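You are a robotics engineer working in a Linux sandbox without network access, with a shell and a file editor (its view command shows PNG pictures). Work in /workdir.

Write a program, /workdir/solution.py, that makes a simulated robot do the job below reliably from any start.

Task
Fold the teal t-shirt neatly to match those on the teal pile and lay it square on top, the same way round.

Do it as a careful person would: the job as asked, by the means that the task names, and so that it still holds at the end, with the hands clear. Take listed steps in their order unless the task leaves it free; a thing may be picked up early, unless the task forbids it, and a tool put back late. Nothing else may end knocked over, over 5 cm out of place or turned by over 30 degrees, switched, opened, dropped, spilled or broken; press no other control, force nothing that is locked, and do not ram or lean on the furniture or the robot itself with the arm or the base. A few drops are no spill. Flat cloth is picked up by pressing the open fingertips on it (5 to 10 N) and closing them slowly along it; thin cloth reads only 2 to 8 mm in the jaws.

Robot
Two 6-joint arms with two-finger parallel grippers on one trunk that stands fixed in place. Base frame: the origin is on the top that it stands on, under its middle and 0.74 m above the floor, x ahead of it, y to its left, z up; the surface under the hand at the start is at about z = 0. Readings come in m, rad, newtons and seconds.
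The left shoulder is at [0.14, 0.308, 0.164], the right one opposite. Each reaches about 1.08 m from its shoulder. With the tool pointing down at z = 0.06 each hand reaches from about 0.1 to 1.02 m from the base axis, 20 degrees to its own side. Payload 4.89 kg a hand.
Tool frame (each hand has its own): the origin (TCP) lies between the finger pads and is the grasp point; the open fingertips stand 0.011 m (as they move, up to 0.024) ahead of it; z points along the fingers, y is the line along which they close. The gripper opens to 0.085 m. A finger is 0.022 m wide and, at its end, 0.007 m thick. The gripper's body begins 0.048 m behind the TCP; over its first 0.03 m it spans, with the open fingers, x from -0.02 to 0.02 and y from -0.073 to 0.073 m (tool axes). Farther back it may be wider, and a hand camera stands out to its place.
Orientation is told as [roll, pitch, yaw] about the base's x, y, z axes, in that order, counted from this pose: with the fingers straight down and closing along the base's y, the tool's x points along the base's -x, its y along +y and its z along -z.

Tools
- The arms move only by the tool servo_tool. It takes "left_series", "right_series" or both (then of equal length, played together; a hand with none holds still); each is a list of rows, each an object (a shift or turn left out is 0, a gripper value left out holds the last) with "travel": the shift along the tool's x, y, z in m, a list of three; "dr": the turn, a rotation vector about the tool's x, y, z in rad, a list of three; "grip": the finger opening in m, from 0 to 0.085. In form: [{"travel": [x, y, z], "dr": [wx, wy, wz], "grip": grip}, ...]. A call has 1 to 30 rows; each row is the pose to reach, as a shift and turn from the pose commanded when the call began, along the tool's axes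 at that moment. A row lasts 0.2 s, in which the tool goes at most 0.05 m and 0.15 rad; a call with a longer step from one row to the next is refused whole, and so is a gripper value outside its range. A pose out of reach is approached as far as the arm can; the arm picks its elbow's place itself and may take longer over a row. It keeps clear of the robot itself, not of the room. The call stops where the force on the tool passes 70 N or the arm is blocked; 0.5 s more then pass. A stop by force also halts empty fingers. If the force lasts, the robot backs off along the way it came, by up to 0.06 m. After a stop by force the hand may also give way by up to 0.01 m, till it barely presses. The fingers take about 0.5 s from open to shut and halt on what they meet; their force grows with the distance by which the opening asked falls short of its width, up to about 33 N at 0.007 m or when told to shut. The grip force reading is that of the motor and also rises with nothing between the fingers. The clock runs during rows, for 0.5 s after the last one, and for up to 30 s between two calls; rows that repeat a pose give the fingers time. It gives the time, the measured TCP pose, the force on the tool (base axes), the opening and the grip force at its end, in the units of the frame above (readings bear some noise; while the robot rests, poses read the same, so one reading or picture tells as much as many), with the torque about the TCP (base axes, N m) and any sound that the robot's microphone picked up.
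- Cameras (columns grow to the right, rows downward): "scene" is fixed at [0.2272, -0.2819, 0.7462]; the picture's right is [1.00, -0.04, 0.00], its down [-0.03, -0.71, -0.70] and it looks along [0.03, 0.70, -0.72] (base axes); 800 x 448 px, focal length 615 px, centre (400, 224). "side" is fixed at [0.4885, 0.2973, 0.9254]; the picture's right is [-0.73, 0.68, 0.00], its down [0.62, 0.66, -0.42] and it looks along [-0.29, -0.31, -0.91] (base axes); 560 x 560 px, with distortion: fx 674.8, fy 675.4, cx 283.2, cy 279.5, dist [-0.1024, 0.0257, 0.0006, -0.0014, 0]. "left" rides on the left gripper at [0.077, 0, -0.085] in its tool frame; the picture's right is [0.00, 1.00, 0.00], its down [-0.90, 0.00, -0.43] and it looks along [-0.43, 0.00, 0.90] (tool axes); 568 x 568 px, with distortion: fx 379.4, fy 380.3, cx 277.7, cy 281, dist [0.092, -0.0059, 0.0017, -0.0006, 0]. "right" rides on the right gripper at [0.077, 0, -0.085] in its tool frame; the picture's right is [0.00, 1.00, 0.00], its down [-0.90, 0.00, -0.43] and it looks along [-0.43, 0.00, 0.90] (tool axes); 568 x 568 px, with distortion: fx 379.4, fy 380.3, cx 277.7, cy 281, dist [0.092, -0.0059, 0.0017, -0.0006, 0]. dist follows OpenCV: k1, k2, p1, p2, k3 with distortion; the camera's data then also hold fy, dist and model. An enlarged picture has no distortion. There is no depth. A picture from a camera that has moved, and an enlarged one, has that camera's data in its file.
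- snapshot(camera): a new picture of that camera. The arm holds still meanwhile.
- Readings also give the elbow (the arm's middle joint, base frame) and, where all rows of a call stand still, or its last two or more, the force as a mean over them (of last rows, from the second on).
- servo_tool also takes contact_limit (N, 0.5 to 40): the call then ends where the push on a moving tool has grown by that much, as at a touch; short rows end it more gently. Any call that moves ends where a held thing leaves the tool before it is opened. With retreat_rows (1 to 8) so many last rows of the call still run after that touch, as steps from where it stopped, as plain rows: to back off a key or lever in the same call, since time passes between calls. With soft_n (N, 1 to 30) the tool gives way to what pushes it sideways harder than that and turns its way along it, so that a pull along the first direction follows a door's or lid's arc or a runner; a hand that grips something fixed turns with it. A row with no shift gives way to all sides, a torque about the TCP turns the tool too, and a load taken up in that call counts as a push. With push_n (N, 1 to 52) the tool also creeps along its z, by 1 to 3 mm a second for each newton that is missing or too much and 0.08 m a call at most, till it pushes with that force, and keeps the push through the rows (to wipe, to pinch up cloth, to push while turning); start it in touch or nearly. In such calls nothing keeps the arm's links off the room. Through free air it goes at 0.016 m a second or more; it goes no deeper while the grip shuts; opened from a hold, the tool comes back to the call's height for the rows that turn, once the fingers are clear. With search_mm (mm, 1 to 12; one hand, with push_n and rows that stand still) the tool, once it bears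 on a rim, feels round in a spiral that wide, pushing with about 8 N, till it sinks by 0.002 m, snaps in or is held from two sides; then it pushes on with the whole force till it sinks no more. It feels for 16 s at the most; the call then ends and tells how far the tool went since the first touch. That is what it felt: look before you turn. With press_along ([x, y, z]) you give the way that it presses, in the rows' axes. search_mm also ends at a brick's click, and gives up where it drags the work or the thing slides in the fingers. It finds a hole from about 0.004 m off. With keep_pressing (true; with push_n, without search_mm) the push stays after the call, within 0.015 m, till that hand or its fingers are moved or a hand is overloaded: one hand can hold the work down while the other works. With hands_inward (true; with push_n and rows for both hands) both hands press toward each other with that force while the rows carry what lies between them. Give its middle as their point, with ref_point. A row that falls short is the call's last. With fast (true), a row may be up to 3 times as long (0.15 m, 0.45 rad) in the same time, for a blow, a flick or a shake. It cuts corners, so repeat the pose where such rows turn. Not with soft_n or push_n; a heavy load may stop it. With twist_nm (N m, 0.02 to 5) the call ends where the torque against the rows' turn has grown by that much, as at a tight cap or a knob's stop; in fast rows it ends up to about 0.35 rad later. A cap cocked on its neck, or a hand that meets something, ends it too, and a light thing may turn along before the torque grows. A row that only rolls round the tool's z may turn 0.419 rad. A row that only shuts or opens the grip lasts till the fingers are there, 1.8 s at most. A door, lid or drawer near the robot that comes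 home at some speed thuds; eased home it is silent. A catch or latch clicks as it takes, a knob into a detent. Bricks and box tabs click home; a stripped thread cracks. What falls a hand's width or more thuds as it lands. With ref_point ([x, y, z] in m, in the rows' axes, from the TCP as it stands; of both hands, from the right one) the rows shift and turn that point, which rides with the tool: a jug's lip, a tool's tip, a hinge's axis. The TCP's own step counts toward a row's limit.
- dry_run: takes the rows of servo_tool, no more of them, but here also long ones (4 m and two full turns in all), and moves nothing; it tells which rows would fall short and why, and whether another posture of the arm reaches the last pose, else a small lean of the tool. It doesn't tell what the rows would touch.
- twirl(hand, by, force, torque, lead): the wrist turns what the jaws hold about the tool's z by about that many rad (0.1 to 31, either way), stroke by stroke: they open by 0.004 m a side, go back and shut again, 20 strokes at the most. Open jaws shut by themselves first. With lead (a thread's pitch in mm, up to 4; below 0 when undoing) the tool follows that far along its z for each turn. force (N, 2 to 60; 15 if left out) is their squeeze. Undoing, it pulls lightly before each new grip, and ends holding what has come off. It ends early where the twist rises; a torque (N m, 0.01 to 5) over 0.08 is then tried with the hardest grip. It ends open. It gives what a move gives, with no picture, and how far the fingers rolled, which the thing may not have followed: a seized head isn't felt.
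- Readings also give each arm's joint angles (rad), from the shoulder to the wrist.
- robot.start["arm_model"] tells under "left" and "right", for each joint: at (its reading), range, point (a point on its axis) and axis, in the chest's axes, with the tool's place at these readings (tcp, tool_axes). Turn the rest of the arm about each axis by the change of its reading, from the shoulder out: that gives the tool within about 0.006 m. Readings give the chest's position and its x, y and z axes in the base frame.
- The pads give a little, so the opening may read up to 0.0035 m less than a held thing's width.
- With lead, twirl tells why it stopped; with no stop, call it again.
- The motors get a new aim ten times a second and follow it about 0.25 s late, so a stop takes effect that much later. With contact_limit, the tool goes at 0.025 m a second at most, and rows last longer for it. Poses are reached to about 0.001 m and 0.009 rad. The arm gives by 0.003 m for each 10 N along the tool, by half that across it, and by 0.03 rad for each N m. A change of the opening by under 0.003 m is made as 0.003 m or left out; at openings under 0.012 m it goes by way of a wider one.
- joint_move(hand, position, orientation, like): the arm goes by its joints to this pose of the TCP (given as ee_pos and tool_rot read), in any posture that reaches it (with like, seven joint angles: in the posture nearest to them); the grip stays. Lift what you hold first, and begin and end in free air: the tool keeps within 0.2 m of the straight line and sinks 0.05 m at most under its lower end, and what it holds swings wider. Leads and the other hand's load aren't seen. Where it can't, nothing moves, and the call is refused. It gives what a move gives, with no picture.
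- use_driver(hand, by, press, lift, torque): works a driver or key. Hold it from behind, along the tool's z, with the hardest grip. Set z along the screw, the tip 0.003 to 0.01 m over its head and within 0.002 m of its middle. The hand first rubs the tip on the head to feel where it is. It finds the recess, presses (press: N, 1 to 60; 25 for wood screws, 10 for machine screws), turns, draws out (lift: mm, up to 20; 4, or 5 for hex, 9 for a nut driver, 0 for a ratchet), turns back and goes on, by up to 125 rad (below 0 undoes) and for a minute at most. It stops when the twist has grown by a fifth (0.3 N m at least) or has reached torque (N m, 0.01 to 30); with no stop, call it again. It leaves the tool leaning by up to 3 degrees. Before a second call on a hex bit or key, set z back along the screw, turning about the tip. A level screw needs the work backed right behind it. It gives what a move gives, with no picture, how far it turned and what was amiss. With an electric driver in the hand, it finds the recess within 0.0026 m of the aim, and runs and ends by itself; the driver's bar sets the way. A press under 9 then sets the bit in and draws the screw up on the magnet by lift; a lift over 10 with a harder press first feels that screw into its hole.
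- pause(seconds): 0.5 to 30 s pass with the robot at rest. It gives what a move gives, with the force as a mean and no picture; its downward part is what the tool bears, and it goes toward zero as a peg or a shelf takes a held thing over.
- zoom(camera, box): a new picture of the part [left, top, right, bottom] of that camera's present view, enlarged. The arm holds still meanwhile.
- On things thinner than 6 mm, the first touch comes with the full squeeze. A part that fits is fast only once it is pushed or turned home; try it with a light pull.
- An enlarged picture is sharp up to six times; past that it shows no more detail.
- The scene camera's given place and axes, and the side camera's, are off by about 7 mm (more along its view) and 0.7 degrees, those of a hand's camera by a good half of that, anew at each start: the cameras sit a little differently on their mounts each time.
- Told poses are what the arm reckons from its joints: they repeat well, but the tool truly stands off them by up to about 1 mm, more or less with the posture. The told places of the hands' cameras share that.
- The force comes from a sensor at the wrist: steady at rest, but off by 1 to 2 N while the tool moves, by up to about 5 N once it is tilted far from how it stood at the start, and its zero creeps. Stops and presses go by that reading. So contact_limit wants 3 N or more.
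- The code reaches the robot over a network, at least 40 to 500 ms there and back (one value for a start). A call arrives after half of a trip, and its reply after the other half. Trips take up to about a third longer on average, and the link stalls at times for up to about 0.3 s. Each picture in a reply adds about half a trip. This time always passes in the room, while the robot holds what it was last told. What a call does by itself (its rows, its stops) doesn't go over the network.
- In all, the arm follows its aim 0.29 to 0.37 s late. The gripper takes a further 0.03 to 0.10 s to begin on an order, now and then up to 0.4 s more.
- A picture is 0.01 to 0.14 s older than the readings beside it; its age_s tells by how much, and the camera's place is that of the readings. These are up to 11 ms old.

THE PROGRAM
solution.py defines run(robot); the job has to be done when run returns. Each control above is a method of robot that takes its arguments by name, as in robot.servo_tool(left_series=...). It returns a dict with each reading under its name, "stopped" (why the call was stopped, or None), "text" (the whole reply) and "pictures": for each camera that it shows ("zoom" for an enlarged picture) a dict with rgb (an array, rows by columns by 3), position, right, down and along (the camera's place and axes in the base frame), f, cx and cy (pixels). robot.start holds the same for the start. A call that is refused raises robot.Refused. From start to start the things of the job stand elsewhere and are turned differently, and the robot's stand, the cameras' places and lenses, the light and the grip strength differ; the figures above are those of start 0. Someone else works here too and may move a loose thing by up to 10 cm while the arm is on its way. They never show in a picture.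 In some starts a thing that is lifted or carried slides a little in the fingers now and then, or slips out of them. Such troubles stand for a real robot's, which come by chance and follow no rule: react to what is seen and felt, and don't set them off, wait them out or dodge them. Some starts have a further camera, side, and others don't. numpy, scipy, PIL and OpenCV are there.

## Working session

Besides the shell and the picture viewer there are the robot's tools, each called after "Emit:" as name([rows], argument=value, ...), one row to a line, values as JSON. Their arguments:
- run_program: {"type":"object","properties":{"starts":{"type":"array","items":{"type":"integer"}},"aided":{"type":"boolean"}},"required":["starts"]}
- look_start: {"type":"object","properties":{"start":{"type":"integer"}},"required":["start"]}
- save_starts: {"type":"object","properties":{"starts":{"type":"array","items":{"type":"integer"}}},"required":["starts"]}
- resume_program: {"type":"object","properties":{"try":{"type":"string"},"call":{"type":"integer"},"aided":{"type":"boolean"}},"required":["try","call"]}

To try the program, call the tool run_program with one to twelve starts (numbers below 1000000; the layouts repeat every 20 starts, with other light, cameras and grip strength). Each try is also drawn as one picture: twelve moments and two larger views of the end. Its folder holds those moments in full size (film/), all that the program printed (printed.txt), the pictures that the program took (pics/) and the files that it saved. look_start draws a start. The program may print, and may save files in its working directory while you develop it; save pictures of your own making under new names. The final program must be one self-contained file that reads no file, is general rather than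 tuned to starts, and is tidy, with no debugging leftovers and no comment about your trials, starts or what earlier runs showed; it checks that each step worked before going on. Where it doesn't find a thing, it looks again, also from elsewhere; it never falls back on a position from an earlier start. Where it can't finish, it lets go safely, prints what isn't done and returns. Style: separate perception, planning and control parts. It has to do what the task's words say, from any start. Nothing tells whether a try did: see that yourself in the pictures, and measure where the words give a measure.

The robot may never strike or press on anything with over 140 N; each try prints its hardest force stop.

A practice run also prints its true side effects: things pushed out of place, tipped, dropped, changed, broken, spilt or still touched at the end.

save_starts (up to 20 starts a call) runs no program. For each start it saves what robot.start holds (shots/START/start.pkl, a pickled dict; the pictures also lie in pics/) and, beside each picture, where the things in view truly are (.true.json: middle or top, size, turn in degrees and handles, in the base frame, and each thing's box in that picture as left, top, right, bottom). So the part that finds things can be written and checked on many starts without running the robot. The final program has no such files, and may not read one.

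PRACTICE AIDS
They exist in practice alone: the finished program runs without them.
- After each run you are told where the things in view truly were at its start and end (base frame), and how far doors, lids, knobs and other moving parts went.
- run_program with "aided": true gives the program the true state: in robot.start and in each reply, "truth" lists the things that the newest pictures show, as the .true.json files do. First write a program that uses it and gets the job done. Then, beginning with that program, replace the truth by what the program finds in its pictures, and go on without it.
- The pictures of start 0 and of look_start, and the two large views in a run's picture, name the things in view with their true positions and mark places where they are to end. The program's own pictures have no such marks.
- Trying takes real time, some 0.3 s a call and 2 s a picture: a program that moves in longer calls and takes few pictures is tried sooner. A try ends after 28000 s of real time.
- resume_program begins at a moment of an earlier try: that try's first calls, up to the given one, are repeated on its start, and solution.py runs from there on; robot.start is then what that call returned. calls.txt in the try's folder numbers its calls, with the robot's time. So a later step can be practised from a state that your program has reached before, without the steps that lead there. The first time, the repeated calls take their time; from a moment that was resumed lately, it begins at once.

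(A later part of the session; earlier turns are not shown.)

```bash
cd /workdir/dev/src; cat vision.py shapes.py
```

```text
from kinematics import *
import cv2
from scipy import ndimage, optimize


class View:
    """A picture with its camera; offset corrects the camera's mounting (shift, turn in its own axes)."""

    def __init__(self, picture, offset=np.zeros(6)):
        self.picture, self.rgb = picture, picture["rgb"]
        told = np.array([picture["right"], picture["down"], picture["along"]], float).T
        self.origin = np.array(picture["position"]) + told @ offset[:3]
        self.axes = told @ Rotation.from_rotvec(offset[3:]).as_matrix()
        self.matrix = np.array([[picture["f"], 0, picture["cx"]],
                                [0, picture.get("fy", picture["f"]), picture["cy"]], [0, 0, 1.0]])
        self.distortion = np.array(picture.get("dist", np.zeros(5)), float)

    def project(self, points):
        local = (points - self.origin) @ self.axes
        depth = np.maximum(local[..., 2], 1e-3)
        u, v = np.clip(local[..., 0] / depth, -2, 2), np.clip(local[..., 1] / depth, -2, 2)
        k1, k2, p1, p2, _ = self.distortion
        r2 = u * u + v * v
        gain = 1 + k1 * r2 + k2 * r2 * r2
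        u, v = (u * gain + 2 * p1 * u * v + p2 * (r2 + 2 * u * u), v * gain + 2 * p2 * u * v + p1 * (r2 + 2 * v * v))
        return np.stack([u, v], -1) * np.diag(self.matrix)[:2] + self.matrix[:2, 2]

    def rays(self, pixels):
        flat = cv2.undistortPoints(np.asarray(pixels, float).reshape(-1, 1, 2), self.matrix, self.distortion)[:, 0]
        return unit(np.c_[flat, np.ones(len(flat))] @ self.axes.T)

    def on_plane(self, pixels, z):
        rays = self.rays(pixels)
        return (self.origin + rays * ((z - self.origin[Z]) / rays[:, Z:]))[:, :2]


class TopMap:
    """A view redrawn on a level plane: rows run along the base's x, columns along its y."""

    def __init__(self, view, z, low=(-0.1, -0.8), high=(0.9, 0.9), cell=0.002):
        self.view, self.z, self.low, self.cell = view, z, np.array(low, float), cell
        xs, ys = np.meshgrid(np.arange(low[0], high[0], cell), np.arange(low[1], high[1], cell), indexing="ij")
        self.places = np.stack([xs, ys], -1)
        self.pixels = view.project(np.stack([xs, ys, np.full_like(xs, z)], -1)).astype(np.float32)
        self.rgb = self.redraw(view.rgb)
        self.seen = self.redraw(unblocked(view.rgb).astype(np.uint8) * 255) > 250

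    def redraw(self, image):
        return cv2.remap(image, self.pixels[..., 0], self.pixels[..., 1], cv2.INTER_LINEAR)

    def index(self, places):
        return (np.asarray(places) - self.low) / self.cell

    def sample(self, field, places, order=1):
        return ndimage.map_coordinates(field, np.moveaxis(self.index(places), -1, 0), order=order, mode="nearest")


def unblocked(rgb):
    """Pixels of a hand camera that its open fingers leave free."""
    rows, columns = np.indices(rgb.shape[:2]) / rgb.shape[0]
    return ~((rows > 0.595) & (np.abs(columns - 0.49) > 0.215)) & (rows < 0.93)


def tealness(rgb):
    red, green, blue = np.moveaxis(cv2.GaussianBlur(rgb, (0, 0), 0.7).astype(np.float32), -1, 0)
    score = (np.minimum(green, 1.25 * blue) - red) / (green + red + 10)
    return np.where(blue < 1.12 * green + 2, score, 0)


def table_edges(view):
    """Where the table ends: x of the wall and y of its left edge (None where not seen)."""
    top = TopMap(view, 0.0, (0.2, -0.4), (0.9, 0.9))
    shade = np.log(top.rgb.astype(np.float32) + 10)
    usable = top.seen & ~ndimage.binary_dilation(tealness(top.rgb) > 0.1, iterations=10)
    xs, ys = top.places[:, 0, X], top.places[0, :, Y]

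    def first_line(axis, along, allowed, least):
        change = np.abs(ndimage.gaussian_filter1d(shade, 1.5, axis=axis, order=1)).sum(-1)
        valid = ndimage.binary_erosion(usable & allowed, iterations=5)
        profile = np.array([np.percentile(c[v], 30) if v.sum() > 30 else 0
                            for c, v in zip(np.moveaxis(change, axis, 0), np.moveaxis(valid, axis, 0))])
        if profile.max() < least:
            return None
        return float(along[np.argmax(profile > 0.6 * profile.max())])

    wall = first_line(0, xs, (xs[:, None] > 0.5) & (ys < 0.45), 0.03)
    left = first_line(1, ys, (xs[:, None] < (wall or 0.6) - 0.02) & (ys > 0.35), 0.05)
    return wall, left
from vision import *

# One half of the flat shirt: (u, d) is how far a point lies to the side of and below the collar.
HALF_WIDTH, LENGTH = 0.187, 0.47
NECK, COLLAR, SHOULDER = (0.0, 0.008), (0.058, 0.0), (0.153, 0.043)
TIP, CUFF, ARMPIT, HEM = (0.282, 0.117), (0.227, 0.209), (0.19, 0.195), (HALF_WIDTH, LENGTH)
TOP_EDGE = [NECK, (0.035, 0.005), COLLAR, (0.078, 0.018), SHOULDER]
HALF_SHIRT = np.array(TOP_EDGE + [TIP, CUFF, ARMPIT, HEM, (0.0, LENGTH)])
FOLDED = np.array([0.208, 0.238])
PILE_HEIGHT = 0.04


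def mirrored(points):
    return np.array(points)[::-1] * (-1, 1)


def traced(corners, spacing=0.008):
    """Evenly spaced points along a part of an outline that runs anticlockwise in (u, d)."""
    corners = np.array(corners, float)
    run = np.r_[0, np.cumsum(np.linalg.norm(np.diff(corners, axis=0), axis=1))]
    at = np.arange(spacing / 2, run[-1], spacing)
    return np.c_[np.interp(at, run, corners[:, 0]), np.interp(at, run, corners[:, 1])]


class Placement:
    """Where a shape lies: its origin and the heading of its d axis; u points to the left of that."""

    def __init__(self, origin, angle, score=1.0):
        self.origin, self.angle, self.score = np.array(origin, float), float(wrap(angle)), score
        self.axes = np.array([direction(angle + np.pi / 2), direction(angle)])

    def world(self, points):
        return self.origin + np.asarray(points, float) @ self.axes

    def local(self, places):
        return (np.asarray(places) - self.origin) @ self.axes.T


class Blob:
    """One patch of teal cloth in a top map."""

    def __init__(self, top, mask):
        self.top, self.mask = top, mask
        self.area = mask.sum() * top.cell ** 2
        self.centre = top.places[mask].mean(0)
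        inner, outer = (cv2.distanceTransform(m.astype(np.uint8), cv2.DIST_L2, 5) for m in (mask, ~mask))
        self.depth = cv2.GaussianBlur(np.where(mask, inner - 0.5, 0.5 - outer) * top.cell, (0, 0), 1.0)
        contours = cv2.findContours(mask.astype(np.uint8), cv2.RETR_EXTERNAL, cv2.CHAIN_APPROX_NONE)[0]
        self.contour = max(contours, key=len)[:, 0, ::-1] * top.cell + top.low
        self.cut_off = (ndimage.binary_dilation(mask, iterations=2) & ~top.seen).sum() * top.cell

    def inside(self, places):
        """Signed distance from the outline, positive on the cloth."""
        return self.top.sample(self.depth, places)

    def hull(self):
        corners = cv2.convexHull(np.int32(np.round(self.top.index(self.contour)))[:, ::-1].copy())
        return Blob(self.top, cv2.fillConvexPoly(np.zeros(self.mask.shape, np.uint8), corners, 1) > 0)

    def printed(self):
        """Places where the white print shows."""
        brightness = self.top.rgb[..., 0].astype(np.float32)
        return self.top.places[(self.depth > 0.008) & (brightness > 1.9 * np.median(brightness[self.mask]))]

    def shows_print(self):
        return len(self.printed()) * self.top.cell ** 2 > 0.0006

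    def fit(self, points, near=None):
        """Lays a traced outline onto this one, anywhere or starting from the placement near."""
        tangents = unit(np.gradient(points, axis=0))
        inward = tangents[:, ::-1] * (-1, 1)
        probes, wanted = np.vstack([points, points + 0.012 * inward]), np.repeat([0, 0.011], len(points))

        def errors(pose):
            turn = pose[..., 2, None]
            u, d = probes.T
            places = np.stack([d * np.cos(turn) - u * np.sin(turn), d * np.sin(turn) + u * np.cos(turn)], -1)
            return self.inside(places + pose[..., None, :2]) - wanted

        guesses = np.array([[*near.origin, near.angle]]) if near else self._guesses(points, tangents)
        guesses = guesses[np.argsort(np.minimum(np.abs(errors(guesses)), 0.02).sum(1))[:12]]
        poses = np.array([optimize.least_squares(errors, guess, loss="cauchy", f_scale=0.004, x_scale=(1, 1, 5),
                                                 max_nfev=25).x for guess in guesses])
        scores = np.exp(-(errors(poses) / 0.007) ** 2).mean(1)
        best = poses[scores.argmax()]
        return Placement(best[:2], best[2], float(scores.max()))

    def _guesses(self, points, tangents):
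        places = self.contour[::3]
        along = np.roll(self.contour, -5, 0)[::3] - np.roll(self.contour, 5, 0)[::3]
        guesses = []
        for index in np.linspace(2, len(points) - 3, 8).astype(int):
            (u, d), slope = points[index], heading(tangents[index, ::-1])
            for turn in np.arctan2(along[:, Y], along[:, X]) - slope + np.array([[0], [np.pi]]):
                shift = np.c_[d * np.cos(turn) - u * np.sin(turn), d * np.sin(turn) + u * np.cos(turn)]
                guesses.append(np.c_[places - shift, turn])
        return np.vstack(guesses)

    def edge(self, starts, way, reach=0.2):
        """How far one gets from places on the cloth along a direction before leaving it."""
        steps = np.arange(0, reach, 0.001)
        depth = self.inside(np.asarray(starts)[..., None, :] + steps[:, None] * way)
        return steps[np.argmax(np.concatenate([depth[..., :-1] < 0, depth[..., :1] < 1], -1), -1)]

    def tips(self):
        """Corners of the outline as (place, outward heading), the most protruding first."""
        span = int(0.045 / self.top.cell / 1.1)
        middles = (np.roll(self.contour, span, 0) + np.roll(self.contour, -span, 0)) / 2
        sharpness = np.linalg.norm(self.contour - middles, axis=1) * (self.inside(middles) > 0)
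        worth = np.linalg.norm(self.contour - self.centre, axis=1) + 2 * sharpness
        peaks = np.flatnonzero((worth == ndimage.maximum_filter1d(worth, 2 * span, mode="wrap")) & (sharpness > 0.008))
        return [(self.contour[i], heading(self.contour[i] - middles[i])) for i in peaks[np.argsort(-worth[peaks])]]


def teal_blobs(view, z, without=None):
    """Teal patches at a height, the largest first; without is a polygon to leave out."""
    top = TopMap(view, z)
    teal = tealness(top.rgb)
    mask = ((teal > 0.5 * np.median(teal[teal > 0.08]) if (teal > 0.08).any() else teal > 1) & top.seen).astype(np.uint8)
    if without is not None:
        cv2.fillConvexPoly(mask, np.int32(np.round(top.index(without)))[:, ::-1], 0)
    mask = cv2.medianBlur(mask, 3)
    mask = cv2.morphologyEx(mask, cv2.MORPH_CLOSE, cv2.getStructuringElement(cv2.MORPH_ELLIPSE, (11, 11)))
    labels, count = ndimage.label(ndimage.binary_fill_holes(mask))
    sizes = np.bincount(labels.ravel(), minlength=count + 1)[1:] * top.cell ** 2
    return [Blob(top, labels == i + 1) for i in np.argsort(-sizes) if sizes[i] > 0.003]


def rectangle(size, margin=0.0):
    return np.array([[-1, -1], [1, -1], [1, 1], [-1, 1]]) * (np.array(size) / 2 + margin)


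def bounding_box(blob, angle):
    """The tightest rectangle round a blob, its d axis near a heading: (placement of its middle, size)."""
    middle, _, degrees = cv2.minAreaRect(blob.contour.astype(np.float32))
    angle += wrap(4 * (np.radians(degrees) - angle)) / 4
    box = Placement(middle, angle)
    size = np.ptp(box.local(blob.contour), axis=0)
    box.score = blob.area / size.prod()
    return box, size


def find_folded(blob):
    """Placement of a folded shirt lying face up: the origin in its middle, d pointing away from the collar."""
    hull = blob.hull()
    box, size = bounding_box(hull, 0.0)
    if not blob.shows_print() or np.abs(size - FOLDED.mean()).max() > 0.07:
        return None
    ink = box.local(blob.printed()).mean(0)
    box, size = bounding_box(hull, box.angle + heading(ink[::-1]))
    box.score = min(box.score, blob.area / hull.area)
    return box


def flat_tips(blob, other):
    """Tips of a blob, those first that a view from elsewhere shows in the same place: they lie on the table."""
    others = np.array([place for place, _ in other.tips()]).reshape(-1, 2)

    def worth(tip):
        parallax = np.linalg.norm(others - tip[0], axis=1).min(initial=0.05)
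        return np.linalg.norm(tip[0] - blob.centre) - 2 * max(parallax - 0.01, 0)

    return sorted(blob.tips(), key=worth, reverse=True)


def find_sleeve(blob):
    """Placement of a shirt whose collar and one sleeve lie open, and that sleeve's side."""
    part = np.vstack([mirrored(TOP_EDGE)[:-1], HALF_SHIRT[:8], [(HALF_WIDTH, 0.26)]])
    fits = {1: blob.fit(traced(part)), -1: blob.fit(traced(mirrored(part)))}
    side = max(fits, key=lambda s: fits[s].score)
    return fits[side], side


def find_half_folded(blob):
    """Placement of a shirt whose side of positive u lies open, and u of the other edge at collar and hem."""
    part = np.vstack([[(-0.078, 0.018)], mirrored(TOP_EDGE[:3])[:-1], HALF_SHIRT, [(-0.07, LENGTH)]])
    shirt = blob.fit(traced(part))
    depths = np.linspace(0.08, LENGTH - 0.06, 12)
    edge = -blob.edge(shirt.world(np.c_[0 * depths, depths]), -shirt.axes[0], 0.3)
    return shirt, np.polyval(np.polyfit(depths, edge, 1), [0, LENGTH])
```

```bash
cd /workdir/dev/src; cat moves.py job.py
```

```text
from motion import *
from shapes import *
from collections import namedtuple

LEFT, RIGHT = HANDS
TUNE = dict(sleeve=(0.245, 0.125), hem_in=0.03, turn=-0.7, drag=0.04, brush=0.03, thick=0.006, arc=0.85, z=0.0015,
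            bulge=0.008, corner_in=0.045, corner_u=0.075, shift=-0.02, hem_u=0.03, rows=6, back="pinch", push=0, spy=False, hem_short=0.06)

# anchor: where the inner finger holds the cloth still; angle: heading from there to the outer finger
Grasp = namedtuple("Grasp", "anchor angle opening thick surface", defaults=(0.05, 0.002, 0.0))


def sag(height, length, friction=0.6):
    """By how much cloth that is dragged from a height falls short of its flat length."""
    if height >= length:
        return length
    lifted = np.sqrt((1 + friction ** 2) * height ** 2 + 2 * friction * height * length) - friction * height
    scale = friction * (length - lifted)
    return lifted - scale * np.arcsinh(lifted / scale)


def viewpoint(target, distance, yaw=0.0, pitch=0.2):
    """Goal from which the hand's camera has a place on the table in the middle of its free view."""
    axes = tool_axes([0, pitch, yaw])
    tips = np.r_[target, 0] - axes @ (distance * np.array([-0.2, 0, 0.98]) + (0.077, 0, -0.096))
    return dict(at=tips, roll=0, pitch=pitch, yaw=yaw, grip=OPEN, firm=60, load=0)


class Moves(Route):
    """The things that the hands do with cloth, as legs of a route."""

    HOVER = 0.11

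    def lean(self, hand, toward, amount, yaw=None):
        """Roll that points the fingers toward a heading."""
        return amount * np.sin(toward - (self.at(hand)[YAW] if yaw is None else yaw))

    def travel(self, goals, first=None):
        """Through free air; first names a hand that goes ahead of the other."""
        low = [h for h in goals if self.at(h)[Z] < self.HOVER - 0.01 and "at" in goals[h]]
        if low:
            self.to({h: dict(z=self.HOVER, firm=1) for h in low}, step=0.06)
        for part in ([first], HANDS) if first in goals and len(goals) > 1 else (HANDS,):
            self.to({h: goals[h] for h in part if h in goals}, step=0.11, turn=0.36, curved=True)
        return self

    def pinch(self, grasps, yaws, idle=None, first=None):
        """Sets the fingertips down; the outer finger sweeps along the table to the inner one."""
        def pose(hand, share, lift):
            grasp = grasps[hand]
            width = grasp.opening * (1 - share)
            slope = (grasp.thick - TUNE["z"]) / max(width, 0.025)
            return dict(at=(*(grasp.anchor + width / 2 * direction(grasp.angle)), grasp.surface + (grasp.thick + TUNE["z"]) / 2 + lift),
                        roll=self.lean(hand, grasp.angle, -np.arcsin(slope), yaws[hand]), yaw=yaws[hand], pitch=0,
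                        grip=width if width > 0.012 else 0, firm=2)

        self.travel({**(idle or {}), **{h: pose(h, 0, self.HOVER) for h in grasps}}, first)
        self.to({h: pose(h, 0, 0.03) for h in grasps}, rows=2)
        self.to({h: pose(h, 0, 0.025) for h in grasps}).pause_here()
        push = dict(push_n=TUNE["push"]) if TUNE["push"] else {}
        spy = TUNE["spy"]
        self.to({h: pose(h, 0, 0.004) for h in grasps})
        if push:
            self.pause_here()
        self.to({h: pose(h, 0, 0) for h in grasps}, rows=4 if push else 1)
        if spy:
            self.pause_here(**push)
        for share in np.linspace(0, 1, TUNE["rows"] + 1)[1:]:
            self.to({h: pose(h, share, 0) for h in grasps})
            if spy and abs(share - 0.5) < 0.01:
                self.pause_here(**push)
        if push:
            self.to({h: pose(h, 1, 0.0002) for h in grasps}).pause_here(**push)
        self.to({h: pose(h, 1, 0.002) for h in grasps}, rows=2)
        return self.to({h: {**pose(h, 1, 0.03 if spy else 0.012), "firm": 1} for h in grasps}).pause_here()

    def let_go(self, hands, away):
        """Opens so that the held edge falls toward a heading, and strokes it down."""
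        way = np.r_[direction(away), 0]
        self.to({h: dict(at=self.at(h)[:3] + 0.02 * way + (0, 0, 0.003), grip=0.04, load=0,
                         roll=0.3 * self.at(h)[ROLL]) for h in hands}, rows=2)
        self.to({h: dict(at=self.at(h)[:3] + 0.003 * way) for h in hands})
        self.to({h: dict(at=self.at(h)[:3] + TUNE["brush"] * way + (0, 0, 0.004), roll=0) for h in hands}, rows=2)
        return self.to({h: dict(z=self.at(h)[Z] + 0.05) for h in hands}, rows=2)

    def drag(self, ends, lengths, way, heights, lag, surface=0.0, leans=(0.0, 0.45), rows=11):
        """Lowers hanging cloth along a heading. Laid flat, it would have the hands at ends;
        it touches down lag short of that. heights gives each hand's first and last height."""
        for share in np.linspace(0, 1, rows + 1)[1:]:
            goals = {}
            for hand, (top, bottom) in heights.items():
                z = bottom + (top - bottom) * (1 - share) ** 1.3
                short = sag(z, lengths[hand]) + lag * (1 - share)
                goals[hand] = dict(at=(*(ends[hand] - short * direction(way)), surface + z),
                                   roll=self.lean(hand, way, np.interp(share, (0, 1), leans)), load=z * (share < 0.5))
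            self.to(goals, step=0.07)
        return self

    def fold(self, ends, toward, height, rows, lean):
        """Swings held edges over to their ends; toward is the heading from there to the crease."""
        starts = {h: self.at(h)[:3].copy() for h in ends}
        for angle in np.linspace(0, np.pi, rows + 1)[1:]:
            share, goals = (1 - np.cos(angle)) / 2, {}
            for hand, end in ends.items():
                span = np.r_[end, height] - starts[hand]
                arch = TUNE["arc"] * max(np.linalg.norm(span[:2]) / 2 - 0.01, 0) * np.sin(angle)
                goals[hand] = dict(at=starts[hand] + share * span + (0, 0, arch),
                                   roll=self.lean(hand, toward, lean * angle / np.pi))
            self.to(goals, step=0.07)
        return self
from moves import *
import itertools


class Setback(Exception):
    """A step did not go as planned."""


def note(*words):
    pass


class Job:
    def __init__(self, robot):
        self.robot, self.driver = robot, Driver(robot)
        edges = [table_edges(View(robot.start["pictures"][h])) for h in HANDS]
        self.wall = min((wall for wall, _ in edges if wall), default=0.6)
        self.left_edge = min((left for _, left in edges if left), default=0.5)
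        self.cell = Cell(robot.start, self.wall)
        self.pile, self.middle = None, 0.15

    # ---- running plans

    def choose(self, build, *choices):
        plans = [(self.cell.plan(build(Moves(self.cell, self.driver.poses), *c)), c) for c in itertools.product(*choices)]
        plan, choice = min(plans, key=lambda p: p[0].cost)
        note("plan", build.__name__, plan, choice, self.cell)
        if plan.margin < -0.005:
            raise Setback("no room for the arms")
        return plan, choice

    def play(self, piece, holding=(), **options):
        trouble = self.driver.play(piece, **options)
        if trouble:
            raise Setback(trouble)
        for hand in holding:
            if self.driver.opening(hand) < 0.0008:
                raise Setback("the " + hand + " hand holds nothing")

    def perform(self, plan, holding=()):
        """Plays a plan; after each piece that ends with shut fingers, they must hold cloth."""
        for piece, options in zip(plan.pieces, plan.options):
            self.play(piece, [h for h in HANDS if piece[h][-1, GRIP] == 0 and not options], **options)
            note("piece")

    def view(self, hand, tag):
        self.robot.tag = tag
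        return View(self.robot.snapshot(camera=hand)["pictures"][hand])

    # ---- looking

    def posts(self):
        pile, distance = (self.pile.origin, 0.53) if self.pile else ((0.24, -0.28), 0.62)
        return {LEFT: viewpoint((self.wall - 0.29, self.middle), 0.69),
                RIGHT: viewpoint(pile, distance, pitch=round(np.clip(0.2 + (0.31 - pile[X]) / distance, 0.2, 0.5), 1))}

    def go_to_posts(self):
        def posts(moves, first):
            return moves.travel(self.posts(), first).to({})
        self.perform(self.choose(posts, (None, LEFT, RIGHT))[0])

    def locate_pile(self):
        found = [find_folded(blob) for blob in teal_blobs(self.view(RIGHT, "pile"), 0.035)]
        found = [f for f in found if f and f.score > 0.8]
        if found:
            self.pile = max(found, key=lambda f: f.score)
            note("pile", self.pile.origin, np.degrees(self.pile.angle) - 90, self.pile.score)

    def shirt_in(self, hand, tag, z=0.005):
        blobs = teal_blobs(self.view(hand, tag), z, self.pile.world(rectangle(FOLDED, 0.015)))
        if not blobs:
            raise Setback("the shirt is not in view")
        return blobs[0]

    # ---- laying out the work

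    def free_from(self, x):
        """The least y at which cloth that lies beyond an x stays clear of the pile."""
        outline = self.pile.world(traced([*rectangle(FOLDED, 0.03), -FOLDED / 2 - 0.03]))
        return outline[outline[:, X] > x, Y].max(initial=-0.3)

    def layout(self):
        """Where the shirt is to lie face down: the collar to the right, one crease near the wall."""
        return self.beside_pile(Placement((min(self.wall - 0.07, 0.62) - FOLDED[0] / 2, -0.12), np.pi / 2), HALF_SHIRT)

    def beside_pile(self, shirt, outline, margin=0.025):
        """Moves a placement to the left till an outline is clear of the pile."""
        while (np.abs(self.pile.local(shirt.world(traced(outline)))) < FOLDED / 2 + margin).all(1).any():
            shirt = Placement(shirt.origin + (0, 0.005), shirt.angle)
        return shirt

    # ---- steps

    def hang_and_trail(self, tip, angle):
        """The right hand lifts the shirt by a tip and trails its lowest corner onto the table."""
        across = angle + np.pi / 2
        grasp = Grasp(tip - 0.027 * direction(angle) - 0.025 * direction(across), across)
        x = min(self.wall - 0.2, 0.46)
        parks = [dict(at=(0.36, 0.62, 0.40), yaw=-1.3, pitch=-0.8), dict(at=(self.wall - 0.1, 0.47, 0.55), yaw=0, pitch=-0.5),
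                 dict(at=(0.0, 0.85, 0.45), yaw=1.8, pitch=-0.3)]

        def hang(moves, yaw, park, y):
            moves.surcharge = 60 * (0.3 - y) + 2 * abs(yaw - 1.5)
            moves.pinch({RIGHT: grasp}, {RIGHT: yaw}, {LEFT: {**parks[park], "roll": 0, "firm": 1}}, LEFT)
            middle = (moves.at(RIGHT)[:2] + (x, 0.1)) / 2
            moves.to({RIGHT: dict(at=(*middle, 0.2))}, step=0.07)
            moves.to({RIGHT: dict(at=(x, y - 0.1, 0.45), yaw=(yaw + TUNE["turn"]) / 2, pitch=-0.3),
                      LEFT: dict(at=(0.40, 0.66, 0.42), yaw=0, pitch=-0.2)}, step=0.09, curved=True)
            moves.to({RIGHT: dict(at=(x, y, 0.62), yaw=TUNE["turn"], pitch=-0.7)}, step=0.06).to({}, rows=2)
            moves.to({RIGHT: dict(at=(x, y - 0.12, 0.50), yaw=TUNE.get("turn2", TUNE["turn"]))}, rows=4)
            moves.to({RIGHT: dict(at=(x, y - 0.38, 0.36), pitch=-0.4), LEFT: viewpoint((x, y - 0.03), 0.45, -0.4, 0.0)}, rows=7, step=0.08)
            return moves.to({})

        self.perform(self.choose(hang, self.cell.yaw_choices(RIGHT, tip, across), range(3), (0.28, 0.2, 0.12))[0])

    def stretch_and_lay(self):
        """The left hand takes the trailing corner; the hands lay the shirt out, doubled along the line between them."""
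        held = tcp_to_tips(self.driver.poses[RIGHT])[:3]
        tail = self.shirt_in(LEFT, "tail")
        tip, angle = max(tail.tips(), key=lambda t: t[0][Y] - 0.3 * abs(t[0][X] - held[X]))
        grasp = Grasp(tip - TUNE["hem_in"] * direction(angle), angle)
        span = np.linalg.norm(grasp.anchor - held[:2]) + sag(held[Z], 0.55)
        note("tail", tip, angle, span)
        span = 0.52
        x_end = min(self.wall - 0.05, 0.64)
        x_start = x_end - 0.35
        y = max(self.free_from(x_end - 0.24) - 0.1, self.free_from(x_end - 0.1), -0.2)

        def take(moves, yaw):
            moves.surcharge = 5 * abs(yaw - angle + np.pi / 2 + 0.5)
            moves.pinch({LEFT: grasp}, {LEFT: yaw})
            moves.to({LEFT: dict(z=0.12)}, step=0.06)
            return moves.to({LEFT: dict(at=(x_start + 0.1, y + span - 0.02, 0.4), yaw=yaw + wrap(np.pi / 2 - angle), pitch=0),
                             RIGHT: dict(at=(x_start + 0.1, y, 0.4), pitch=-0.4, yaw=0.7)}, step=0.06)

        self.perform(self.choose(take, self.cell.yaw_choices(LEFT, tip, angle))[0])
        self.pull_taut()

        def lay(moves, look_yaw, look_pitch):
            moves.surcharge = 20 * (0.2 - look_pitch)
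            moves.to({h: dict(at=(x_start, moves.at(h)[Y], 0.34), load=0.3) for h in HANDS}, rows=4).to({})
            moves.to({h: dict(at=(x_end, moves.at(h)[Y], 0.02), pitch=-0.2, load=0) for h in HANDS}, rows=10)
            moves.let_go([RIGHT], -np.pi / 2)
            return moves.travel({RIGHT: viewpoint((x_end - 0.17, y + 0.2), 0.55, look_yaw, look_pitch)}).to({})

        self.perform(self.choose(lay, (0, 0.7), (0.2, 0, -0.2))[0])

    def pull_taut(self):
        piece = {h: np.repeat(self.driver.poses[h][None], 10, 0) for h in HANDS}
        piece[LEFT][:, Y] += np.linspace(0.007, 0.07, 10)
        self.driver.play(piece, contact_limit=3.0)
        for hand in HANDS:
            self.driver.poses[hand][GRIP] = 0

    def lay_face_down(self, shirt, side, hem_held):
        """Hangs the shirt by one side, lays it toward the wall and folds that side over."""
        outward = shirt.angle + side * np.pi / 2
        sleeve, hem = np.array(TUNE["sleeve"]), np.array(HEM) - (0.021, 0.021) if hem_held else np.array(HEM) - (0.03, 0.02)
        grasps = {RIGHT: Grasp(shirt.world(sleeve * (side, 1)), outward)}
        if not hem_held:
            grasps[LEFT] = Grasp(shirt.world(hem * (side, 1)), outward)
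        goal = self.layout()
        anchors = {LEFT: hem, RIGHT: sleeve}
        ends = {h: goal.world(anchors[h] * (-1, 1)) for h in HANDS}
        lengths = {LEFT: hem[0] + HALF_WIDTH, RIGHT: sleeve[0] + TIP[0]}
        rise = sleeve[0] - hem[0]
        top = lengths[RIGHT] + 0.03
        heights = {LEFT: (top - rise, 0.12), RIGHT: (top, 0.12 + rise)}
        crease = goal.origin[X] + FOLDED[0] / 2
        facing = np.pi if side > 0 else 0.0

        def lay(moves, right_yaw, left_yaw, lag):
            moves.surcharge = 300 * (TUNE["drag"] - lag)
            moves.pinch(grasps, {LEFT: left_yaw, RIGHT: right_yaw}, {LEFT: dict(roll=moves.lean(LEFT, -np.pi / 2, 0.4))})
            yaws = {RIGHT: right_yaw + wrap(facing - outward),
                    LEFT: moves.at(LEFT)[YAW] + wrap(facing - (np.pi / 2 if hem_held else outward))}
            starts = {h: np.r_[ends[h] - (lengths[h] + lag, 0), heights[h][0]] for h in HANDS}
            between = {h: (moves.at(h)[:2] + starts[h][:2]) / 2 for h in HANDS}
            moves.to({h: dict(z=0.08, pitch=0) for h in HANDS}, rows=2)
            moves.to({h: dict(at=(0.38, starts[h][Y], starts[h][Z] - 0.1), yaw=yaws[h], roll=0) for h in HANDS}, step=0.07, turn=0.2)
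            moves.to({h: dict(at=(0.34, *starts[h][1:] + (0, 0.02)), load=lengths[h]) for h in HANDS}, rows=3)
            moves.to({h: dict(at=starts[h] + (0.02, 0, 0.01)) for h in HANDS}, step=0.04)
            moves.to({h: dict(at=starts[h]) for h in HANDS}, rows=2).pause_here()
            moves.drag(ends, lengths, 0.0, heights, lag)
            for share, arch in ((0.5, 0.9), (0.85, 0.55), (1, 0)):
                flaps = {h: ends[h][X] - crease - TUNE["bulge"] for h in HANDS}
                moves.to({h: dict(at=(crease - share * flaps[h], ends[h][Y], 0.012 + arch * flaps[h])) for h in HANDS}, rows=2, step=0.06)
            moves.to({}).pause_here()
            return moves.let_go(HANDS, np.pi)

        left_yaws = [None] if hem_held else self.cell.yaw_choices(LEFT, grasps[LEFT].anchor, outward)
        plan, _ = self.choose(lay, self.cell.yaw_choices(RIGHT, grasps[RIGHT].anchor, outward), left_yaws, (TUNE["drag"], 0.03, 0.0))
        self.perform(plan)
        self.middle = goal.origin[Y] + LENGTH / 2

    def fold_over(self, anchor_sets, angle, ends_for, height, rows, thick=0.002):
        """Both hands pinch along an edge that faces a heading and fold it over."""
        def fold(moves, anchors, left, right, lean):
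            moves.surcharge = 50 * (0.45 - lean)
            grasps = {h: Grasp(anchors[h], angle, 0.05, thick) for h in HANDS}
            yaws = {h: self.cell.yaw_choices(h, anchors[h], angle)[i] for h, i in zip(HANDS, (left, right))}
            moves.pinch(grasps, yaws)
            moves.fold({h: ends_for(anchors[h]) for h in HANDS}, angle, height, rows, lean).to({}).pause_here()
            return moves.let_go(HANDS, angle + np.pi)

        self.perform(self.choose(fold, anchor_sets, (0, 1), (0, 1), (0.45, 0.25, 0.1))[0])

    def fold_near_side(self, blob, shirt, far_edge):
        hem = np.array(HEM) - (0.03, 0.02)
        hem[1] = 0.3 + blob.edge(shirt.world((hem[0] - 0.01, 0.3)), shirt.axes[1]) - 0.02
        hem[0] = blob.edge(shirt.world((0, hem[1] - 0.01)), shirt.axes[0], 0.3) - 0.03
        crease = FOLDED[0] / 2 + 0.6 * (far_edge + FOLDED[0] / 2)
        foot = shirt.world((crease[0], 0))
        along = unit(shirt.world((crease[1], LENGTH)) - foot)
        normal = np.array([-along[Y], along[X]])

        def ends_for(anchor):
            return anchor - (2 * (anchor - foot) @ normal - TUNE["bulge"]) * normal

        self.fold_over([{LEFT: shirt.world(hem), RIGHT: shirt.world(TUNE["sleeve"])}], heading(normal), ends_for, 0.014, 7)

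    def fold_hem(self, blob, box, size):
        sides = blob.edge(box.world((0, size[1] / 2 - 0.05)), box.axes[0]), -blob.edge(box.world((0, size[1] / 2 - 0.05)), -box.axes[0])
        anchors = []
        for u in (sides[0] - TUNE["hem_u"], sides[1] + TUNE["hem_u"]):
            anchors.append(box.world((u, blob.edge(box.world((u, 0)), box.axes[1], 0.3) - 0.03)))

        def ends_for(anchor):
            return box.world((box.local(anchor)[0], -size[1] / 2 + TUNE["hem_short"]))

        self.fold_over([dict(zip(HANDS, anchors)), dict(zip(HANDS, anchors[::-1]))], box.angle, ends_for, 0.022, 12, 0.003)

    def turn_onto_pile(self, blob, box, size):
        """Takes the face-down packet by its collar end and lays it face up on the pile, or a little too far ahead."""
        pile, outward, forward = self.pile, box.angle + np.pi, wrap(self.pile.angle + np.pi)
        edge = np.mean([blob.edge(box.world((side * TUNE["corner_u"], 0)), -box.axes[1]) for side in (1, -1)])
        anchors = {h: np.array([side * TUNE["corner_u"], TUNE["corner_in"] - edge]) for h, side in zip(HANDS, (1, -1))}
        grasps = {h: Grasp(box.world(anchors[h]), outward, TUNE["corner_in"] + 0.018, TUNE["thick"]) for h in HANDS}
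        length = size[1] / 2 - anchors[LEFT][1]
        turn = wrap(pile.angle - outward)
        top = length + 0.015

        def lay(moves, left, right, lean, shift):
            moves.surcharge = 1000 * (shift + 0.02) + 200 * (shift > 0.005)
            yaws = {h: self.cell.yaw_choices(h, grasps[h].anchor, outward)[i] for h, i in zip(HANDS, (left, right))}
            moves.pinch(grasps, yaws)
            inward = -direction(outward)
            for share in (0.25, 0.5, 0.75, 1.0):
                z = share * (top + 0.02)
                moves.to({h: dict(at=(*(grasps[h].anchor + 0.8 * sag(z, length, 0.3) * inward), z), roll=0) for h in HANDS}, rows=2)
            lag = max(-shift, 0)
            ends = {h: pile.world(anchors[h] * (-1, 1)) + max(shift, 0) * direction(forward) for h in HANDS}
            starts = {h: ends[h] - (length + lag) * direction(forward) for h in HANDS}
            first, last = (np.mean([p[h][:2] for h in HANDS], 0) for p in ({h: moves.at(h) for h in HANDS}, starts))
            bend = (first + last) / 2 + (0.1, 0)
            for share in np.linspace(0, 1, 15)[1:]:
                eased = (1 - np.cos(np.pi * share)) / 2
                middle = (1 - eased) ** 2 * first + 2 * eased * (1 - eased) * bend + eased ** 2 * last
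                turned = turn * min(1.25 * eased, 1)
                frame = Placement(middle, box.angle + turned)
                moves.to({h: dict(at=(*frame.world((anchors[h][0], 0)), PILE_HEIGHT + top + 0.02 * np.sin(np.pi * share)),
                                  yaw=yaws[h] + turned, load=length,
                                  roll=moves.lean(h, outward + turned, lean * eased, yaws[h] + turned)) for h in HANDS}, step=0.08)
            moves.to({}).pause_here()
            moves.drag(ends, dict.fromkeys(HANDS, length), forward, dict.fromkeys(HANDS, (top, 0.016)), lag,
                       PILE_HEIGHT, (-lean, -0.45), 9)
            return moves.to({}).pause_here().let_go(HANDS, forward)

        for shift in [s for s in (-0.02, 0, 0.02, 0.04, 0.06, 0.08, 0.1) if s >= TUNE["shift"]]:
            try:
                plan, choice = self.choose(lay, (0, 1), (0, 1), (0.4, 0.7), [shift])
            except Setback:
                continue
            if plan.margin > 0.004:
                break
        else:
            raise Setback("no room over the pile")
        self.perform(plan)
        return max(choice[-1], 0)

    def pull_back(self, shift):
        pile, thick = self.pile, PILE_HEIGHT + 0.012
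        parks = [dict(at=(0.25, -0.85, 0.3), yaw=-1.3), dict(at=(0.5, -0.55, 0.4), yaw=0), dict(at=(0.45, -0.2, 0.5), yaw=0.3)]

        def pull(moves, yaw, park, lean):
            moves.surcharge = 20 * lean
            park = {**parks[park], "pitch": 0, "roll": 0, "firm": 0.3}
            if TUNE["back"] == "pinch":
                grasp = Grasp(pile.world((0, FOLDED[1] / 2 - shift - 0.025)), pile.angle, 0.045, 0.008, PILE_HEIGHT)
                moves.pinch({LEFT: grasp}, {LEFT: self.cell.yaw_choices(LEFT, grasp.anchor, pile.angle)[yaw]}, {RIGHT: park}, RIGHT)
                moves.to({LEFT: dict(at=moves.at(LEFT)[:2] + shift * direction(pile.angle))}, step=0.012).to({}).pause_here()
                return moves.let_go([LEFT], pile.angle)
            place = pile.world((0, FOLDED[1] / 2 - shift - 0.035))
            goal = dict(at=(*place, 0.15), yaw=self.cell.yaw_choices(LEFT, place, pile.angle + np.pi / 2)[yaw], grip=OPEN, roll=0, pitch=0, firm=2)
            moves.travel({LEFT: goal, RIGHT: park}, RIGHT)
            moves.to({LEFT: dict(z=thick + 0.02)}, rows=2).to({LEFT: dict(z=PILE_HEIGHT + TUNE["back"])}, rows=3).to({}, rows=2).pause_here()
            moves.to({LEFT: dict(at=place + shift * direction(pile.angle))}, step=0.012).to({}).pause_here()
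            return moves.to({LEFT: dict(z=0.15)}, rows=3)

        self.perform(self.choose(pull, (0, 1), range(3), (0,))[0])

    def look_at_shirt(self, tag):
        self.go_to_posts()
        return self.shirt_in(LEFT, tag)

    def work(self):
        self.go_to_posts()
        self.locate_pile()
        heap = self.shirt_in(LEFT, "heap")

        def aside(moves):
            return moves.travel({LEFT: viewpoint(heap.centre + (0.03, 0.27 if heap.centre[Y] > self.middle - 0.1 else -0.2), 0.62)}).to({})

        self.perform(self.choose(aside)[0])
        self.hang_and_trail(*flat_tips(heap, self.shirt_in(LEFT, "heap2"))[0])
        self.stretch_and_lay()
        shirt, side = find_sleeve(self.shirt_in(RIGHT, "diag"))
        note("sleeve", shirt.origin, shirt.angle, shirt.score, side)
        if shirt.score < 0.6 or side < 0:
            raise Setback("no sleeve")
        self.lay_face_down(shirt, side, True)
        blob = self.look_at_shirt("half")
        shirt, far_edge = find_half_folded(blob)
        note("half", shirt.origin, shirt.angle, shirt.score, far_edge, blob.area, blob.shows_print())
        if shirt.score < 0.45:
            raise Setback("not half folded")
        self.fold_near_side(blob, shirt, far_edge)
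        blob = self.look_at_shirt("strip")
        box, size = bounding_box(blob, shirt.angle)
        note("strip", box.origin, box.angle, box.score, size)
        self.fold_hem(blob, box, size)
        blob = self.look_at_shirt("packet")
        box, size = bounding_box(blob, shirt.angle)
        note("packet", box.origin, box.angle, box.score, size)
        self.locate_pile()
        shift = self.turn_onto_pile(blob, box, size)
        self.go_to_posts()
        self.view(RIGHT, "piled")
        if shift > 0.01:
            self.pull_back(shift)
            self.go_to_posts()
            self.view(RIGHT, "pulled")
```

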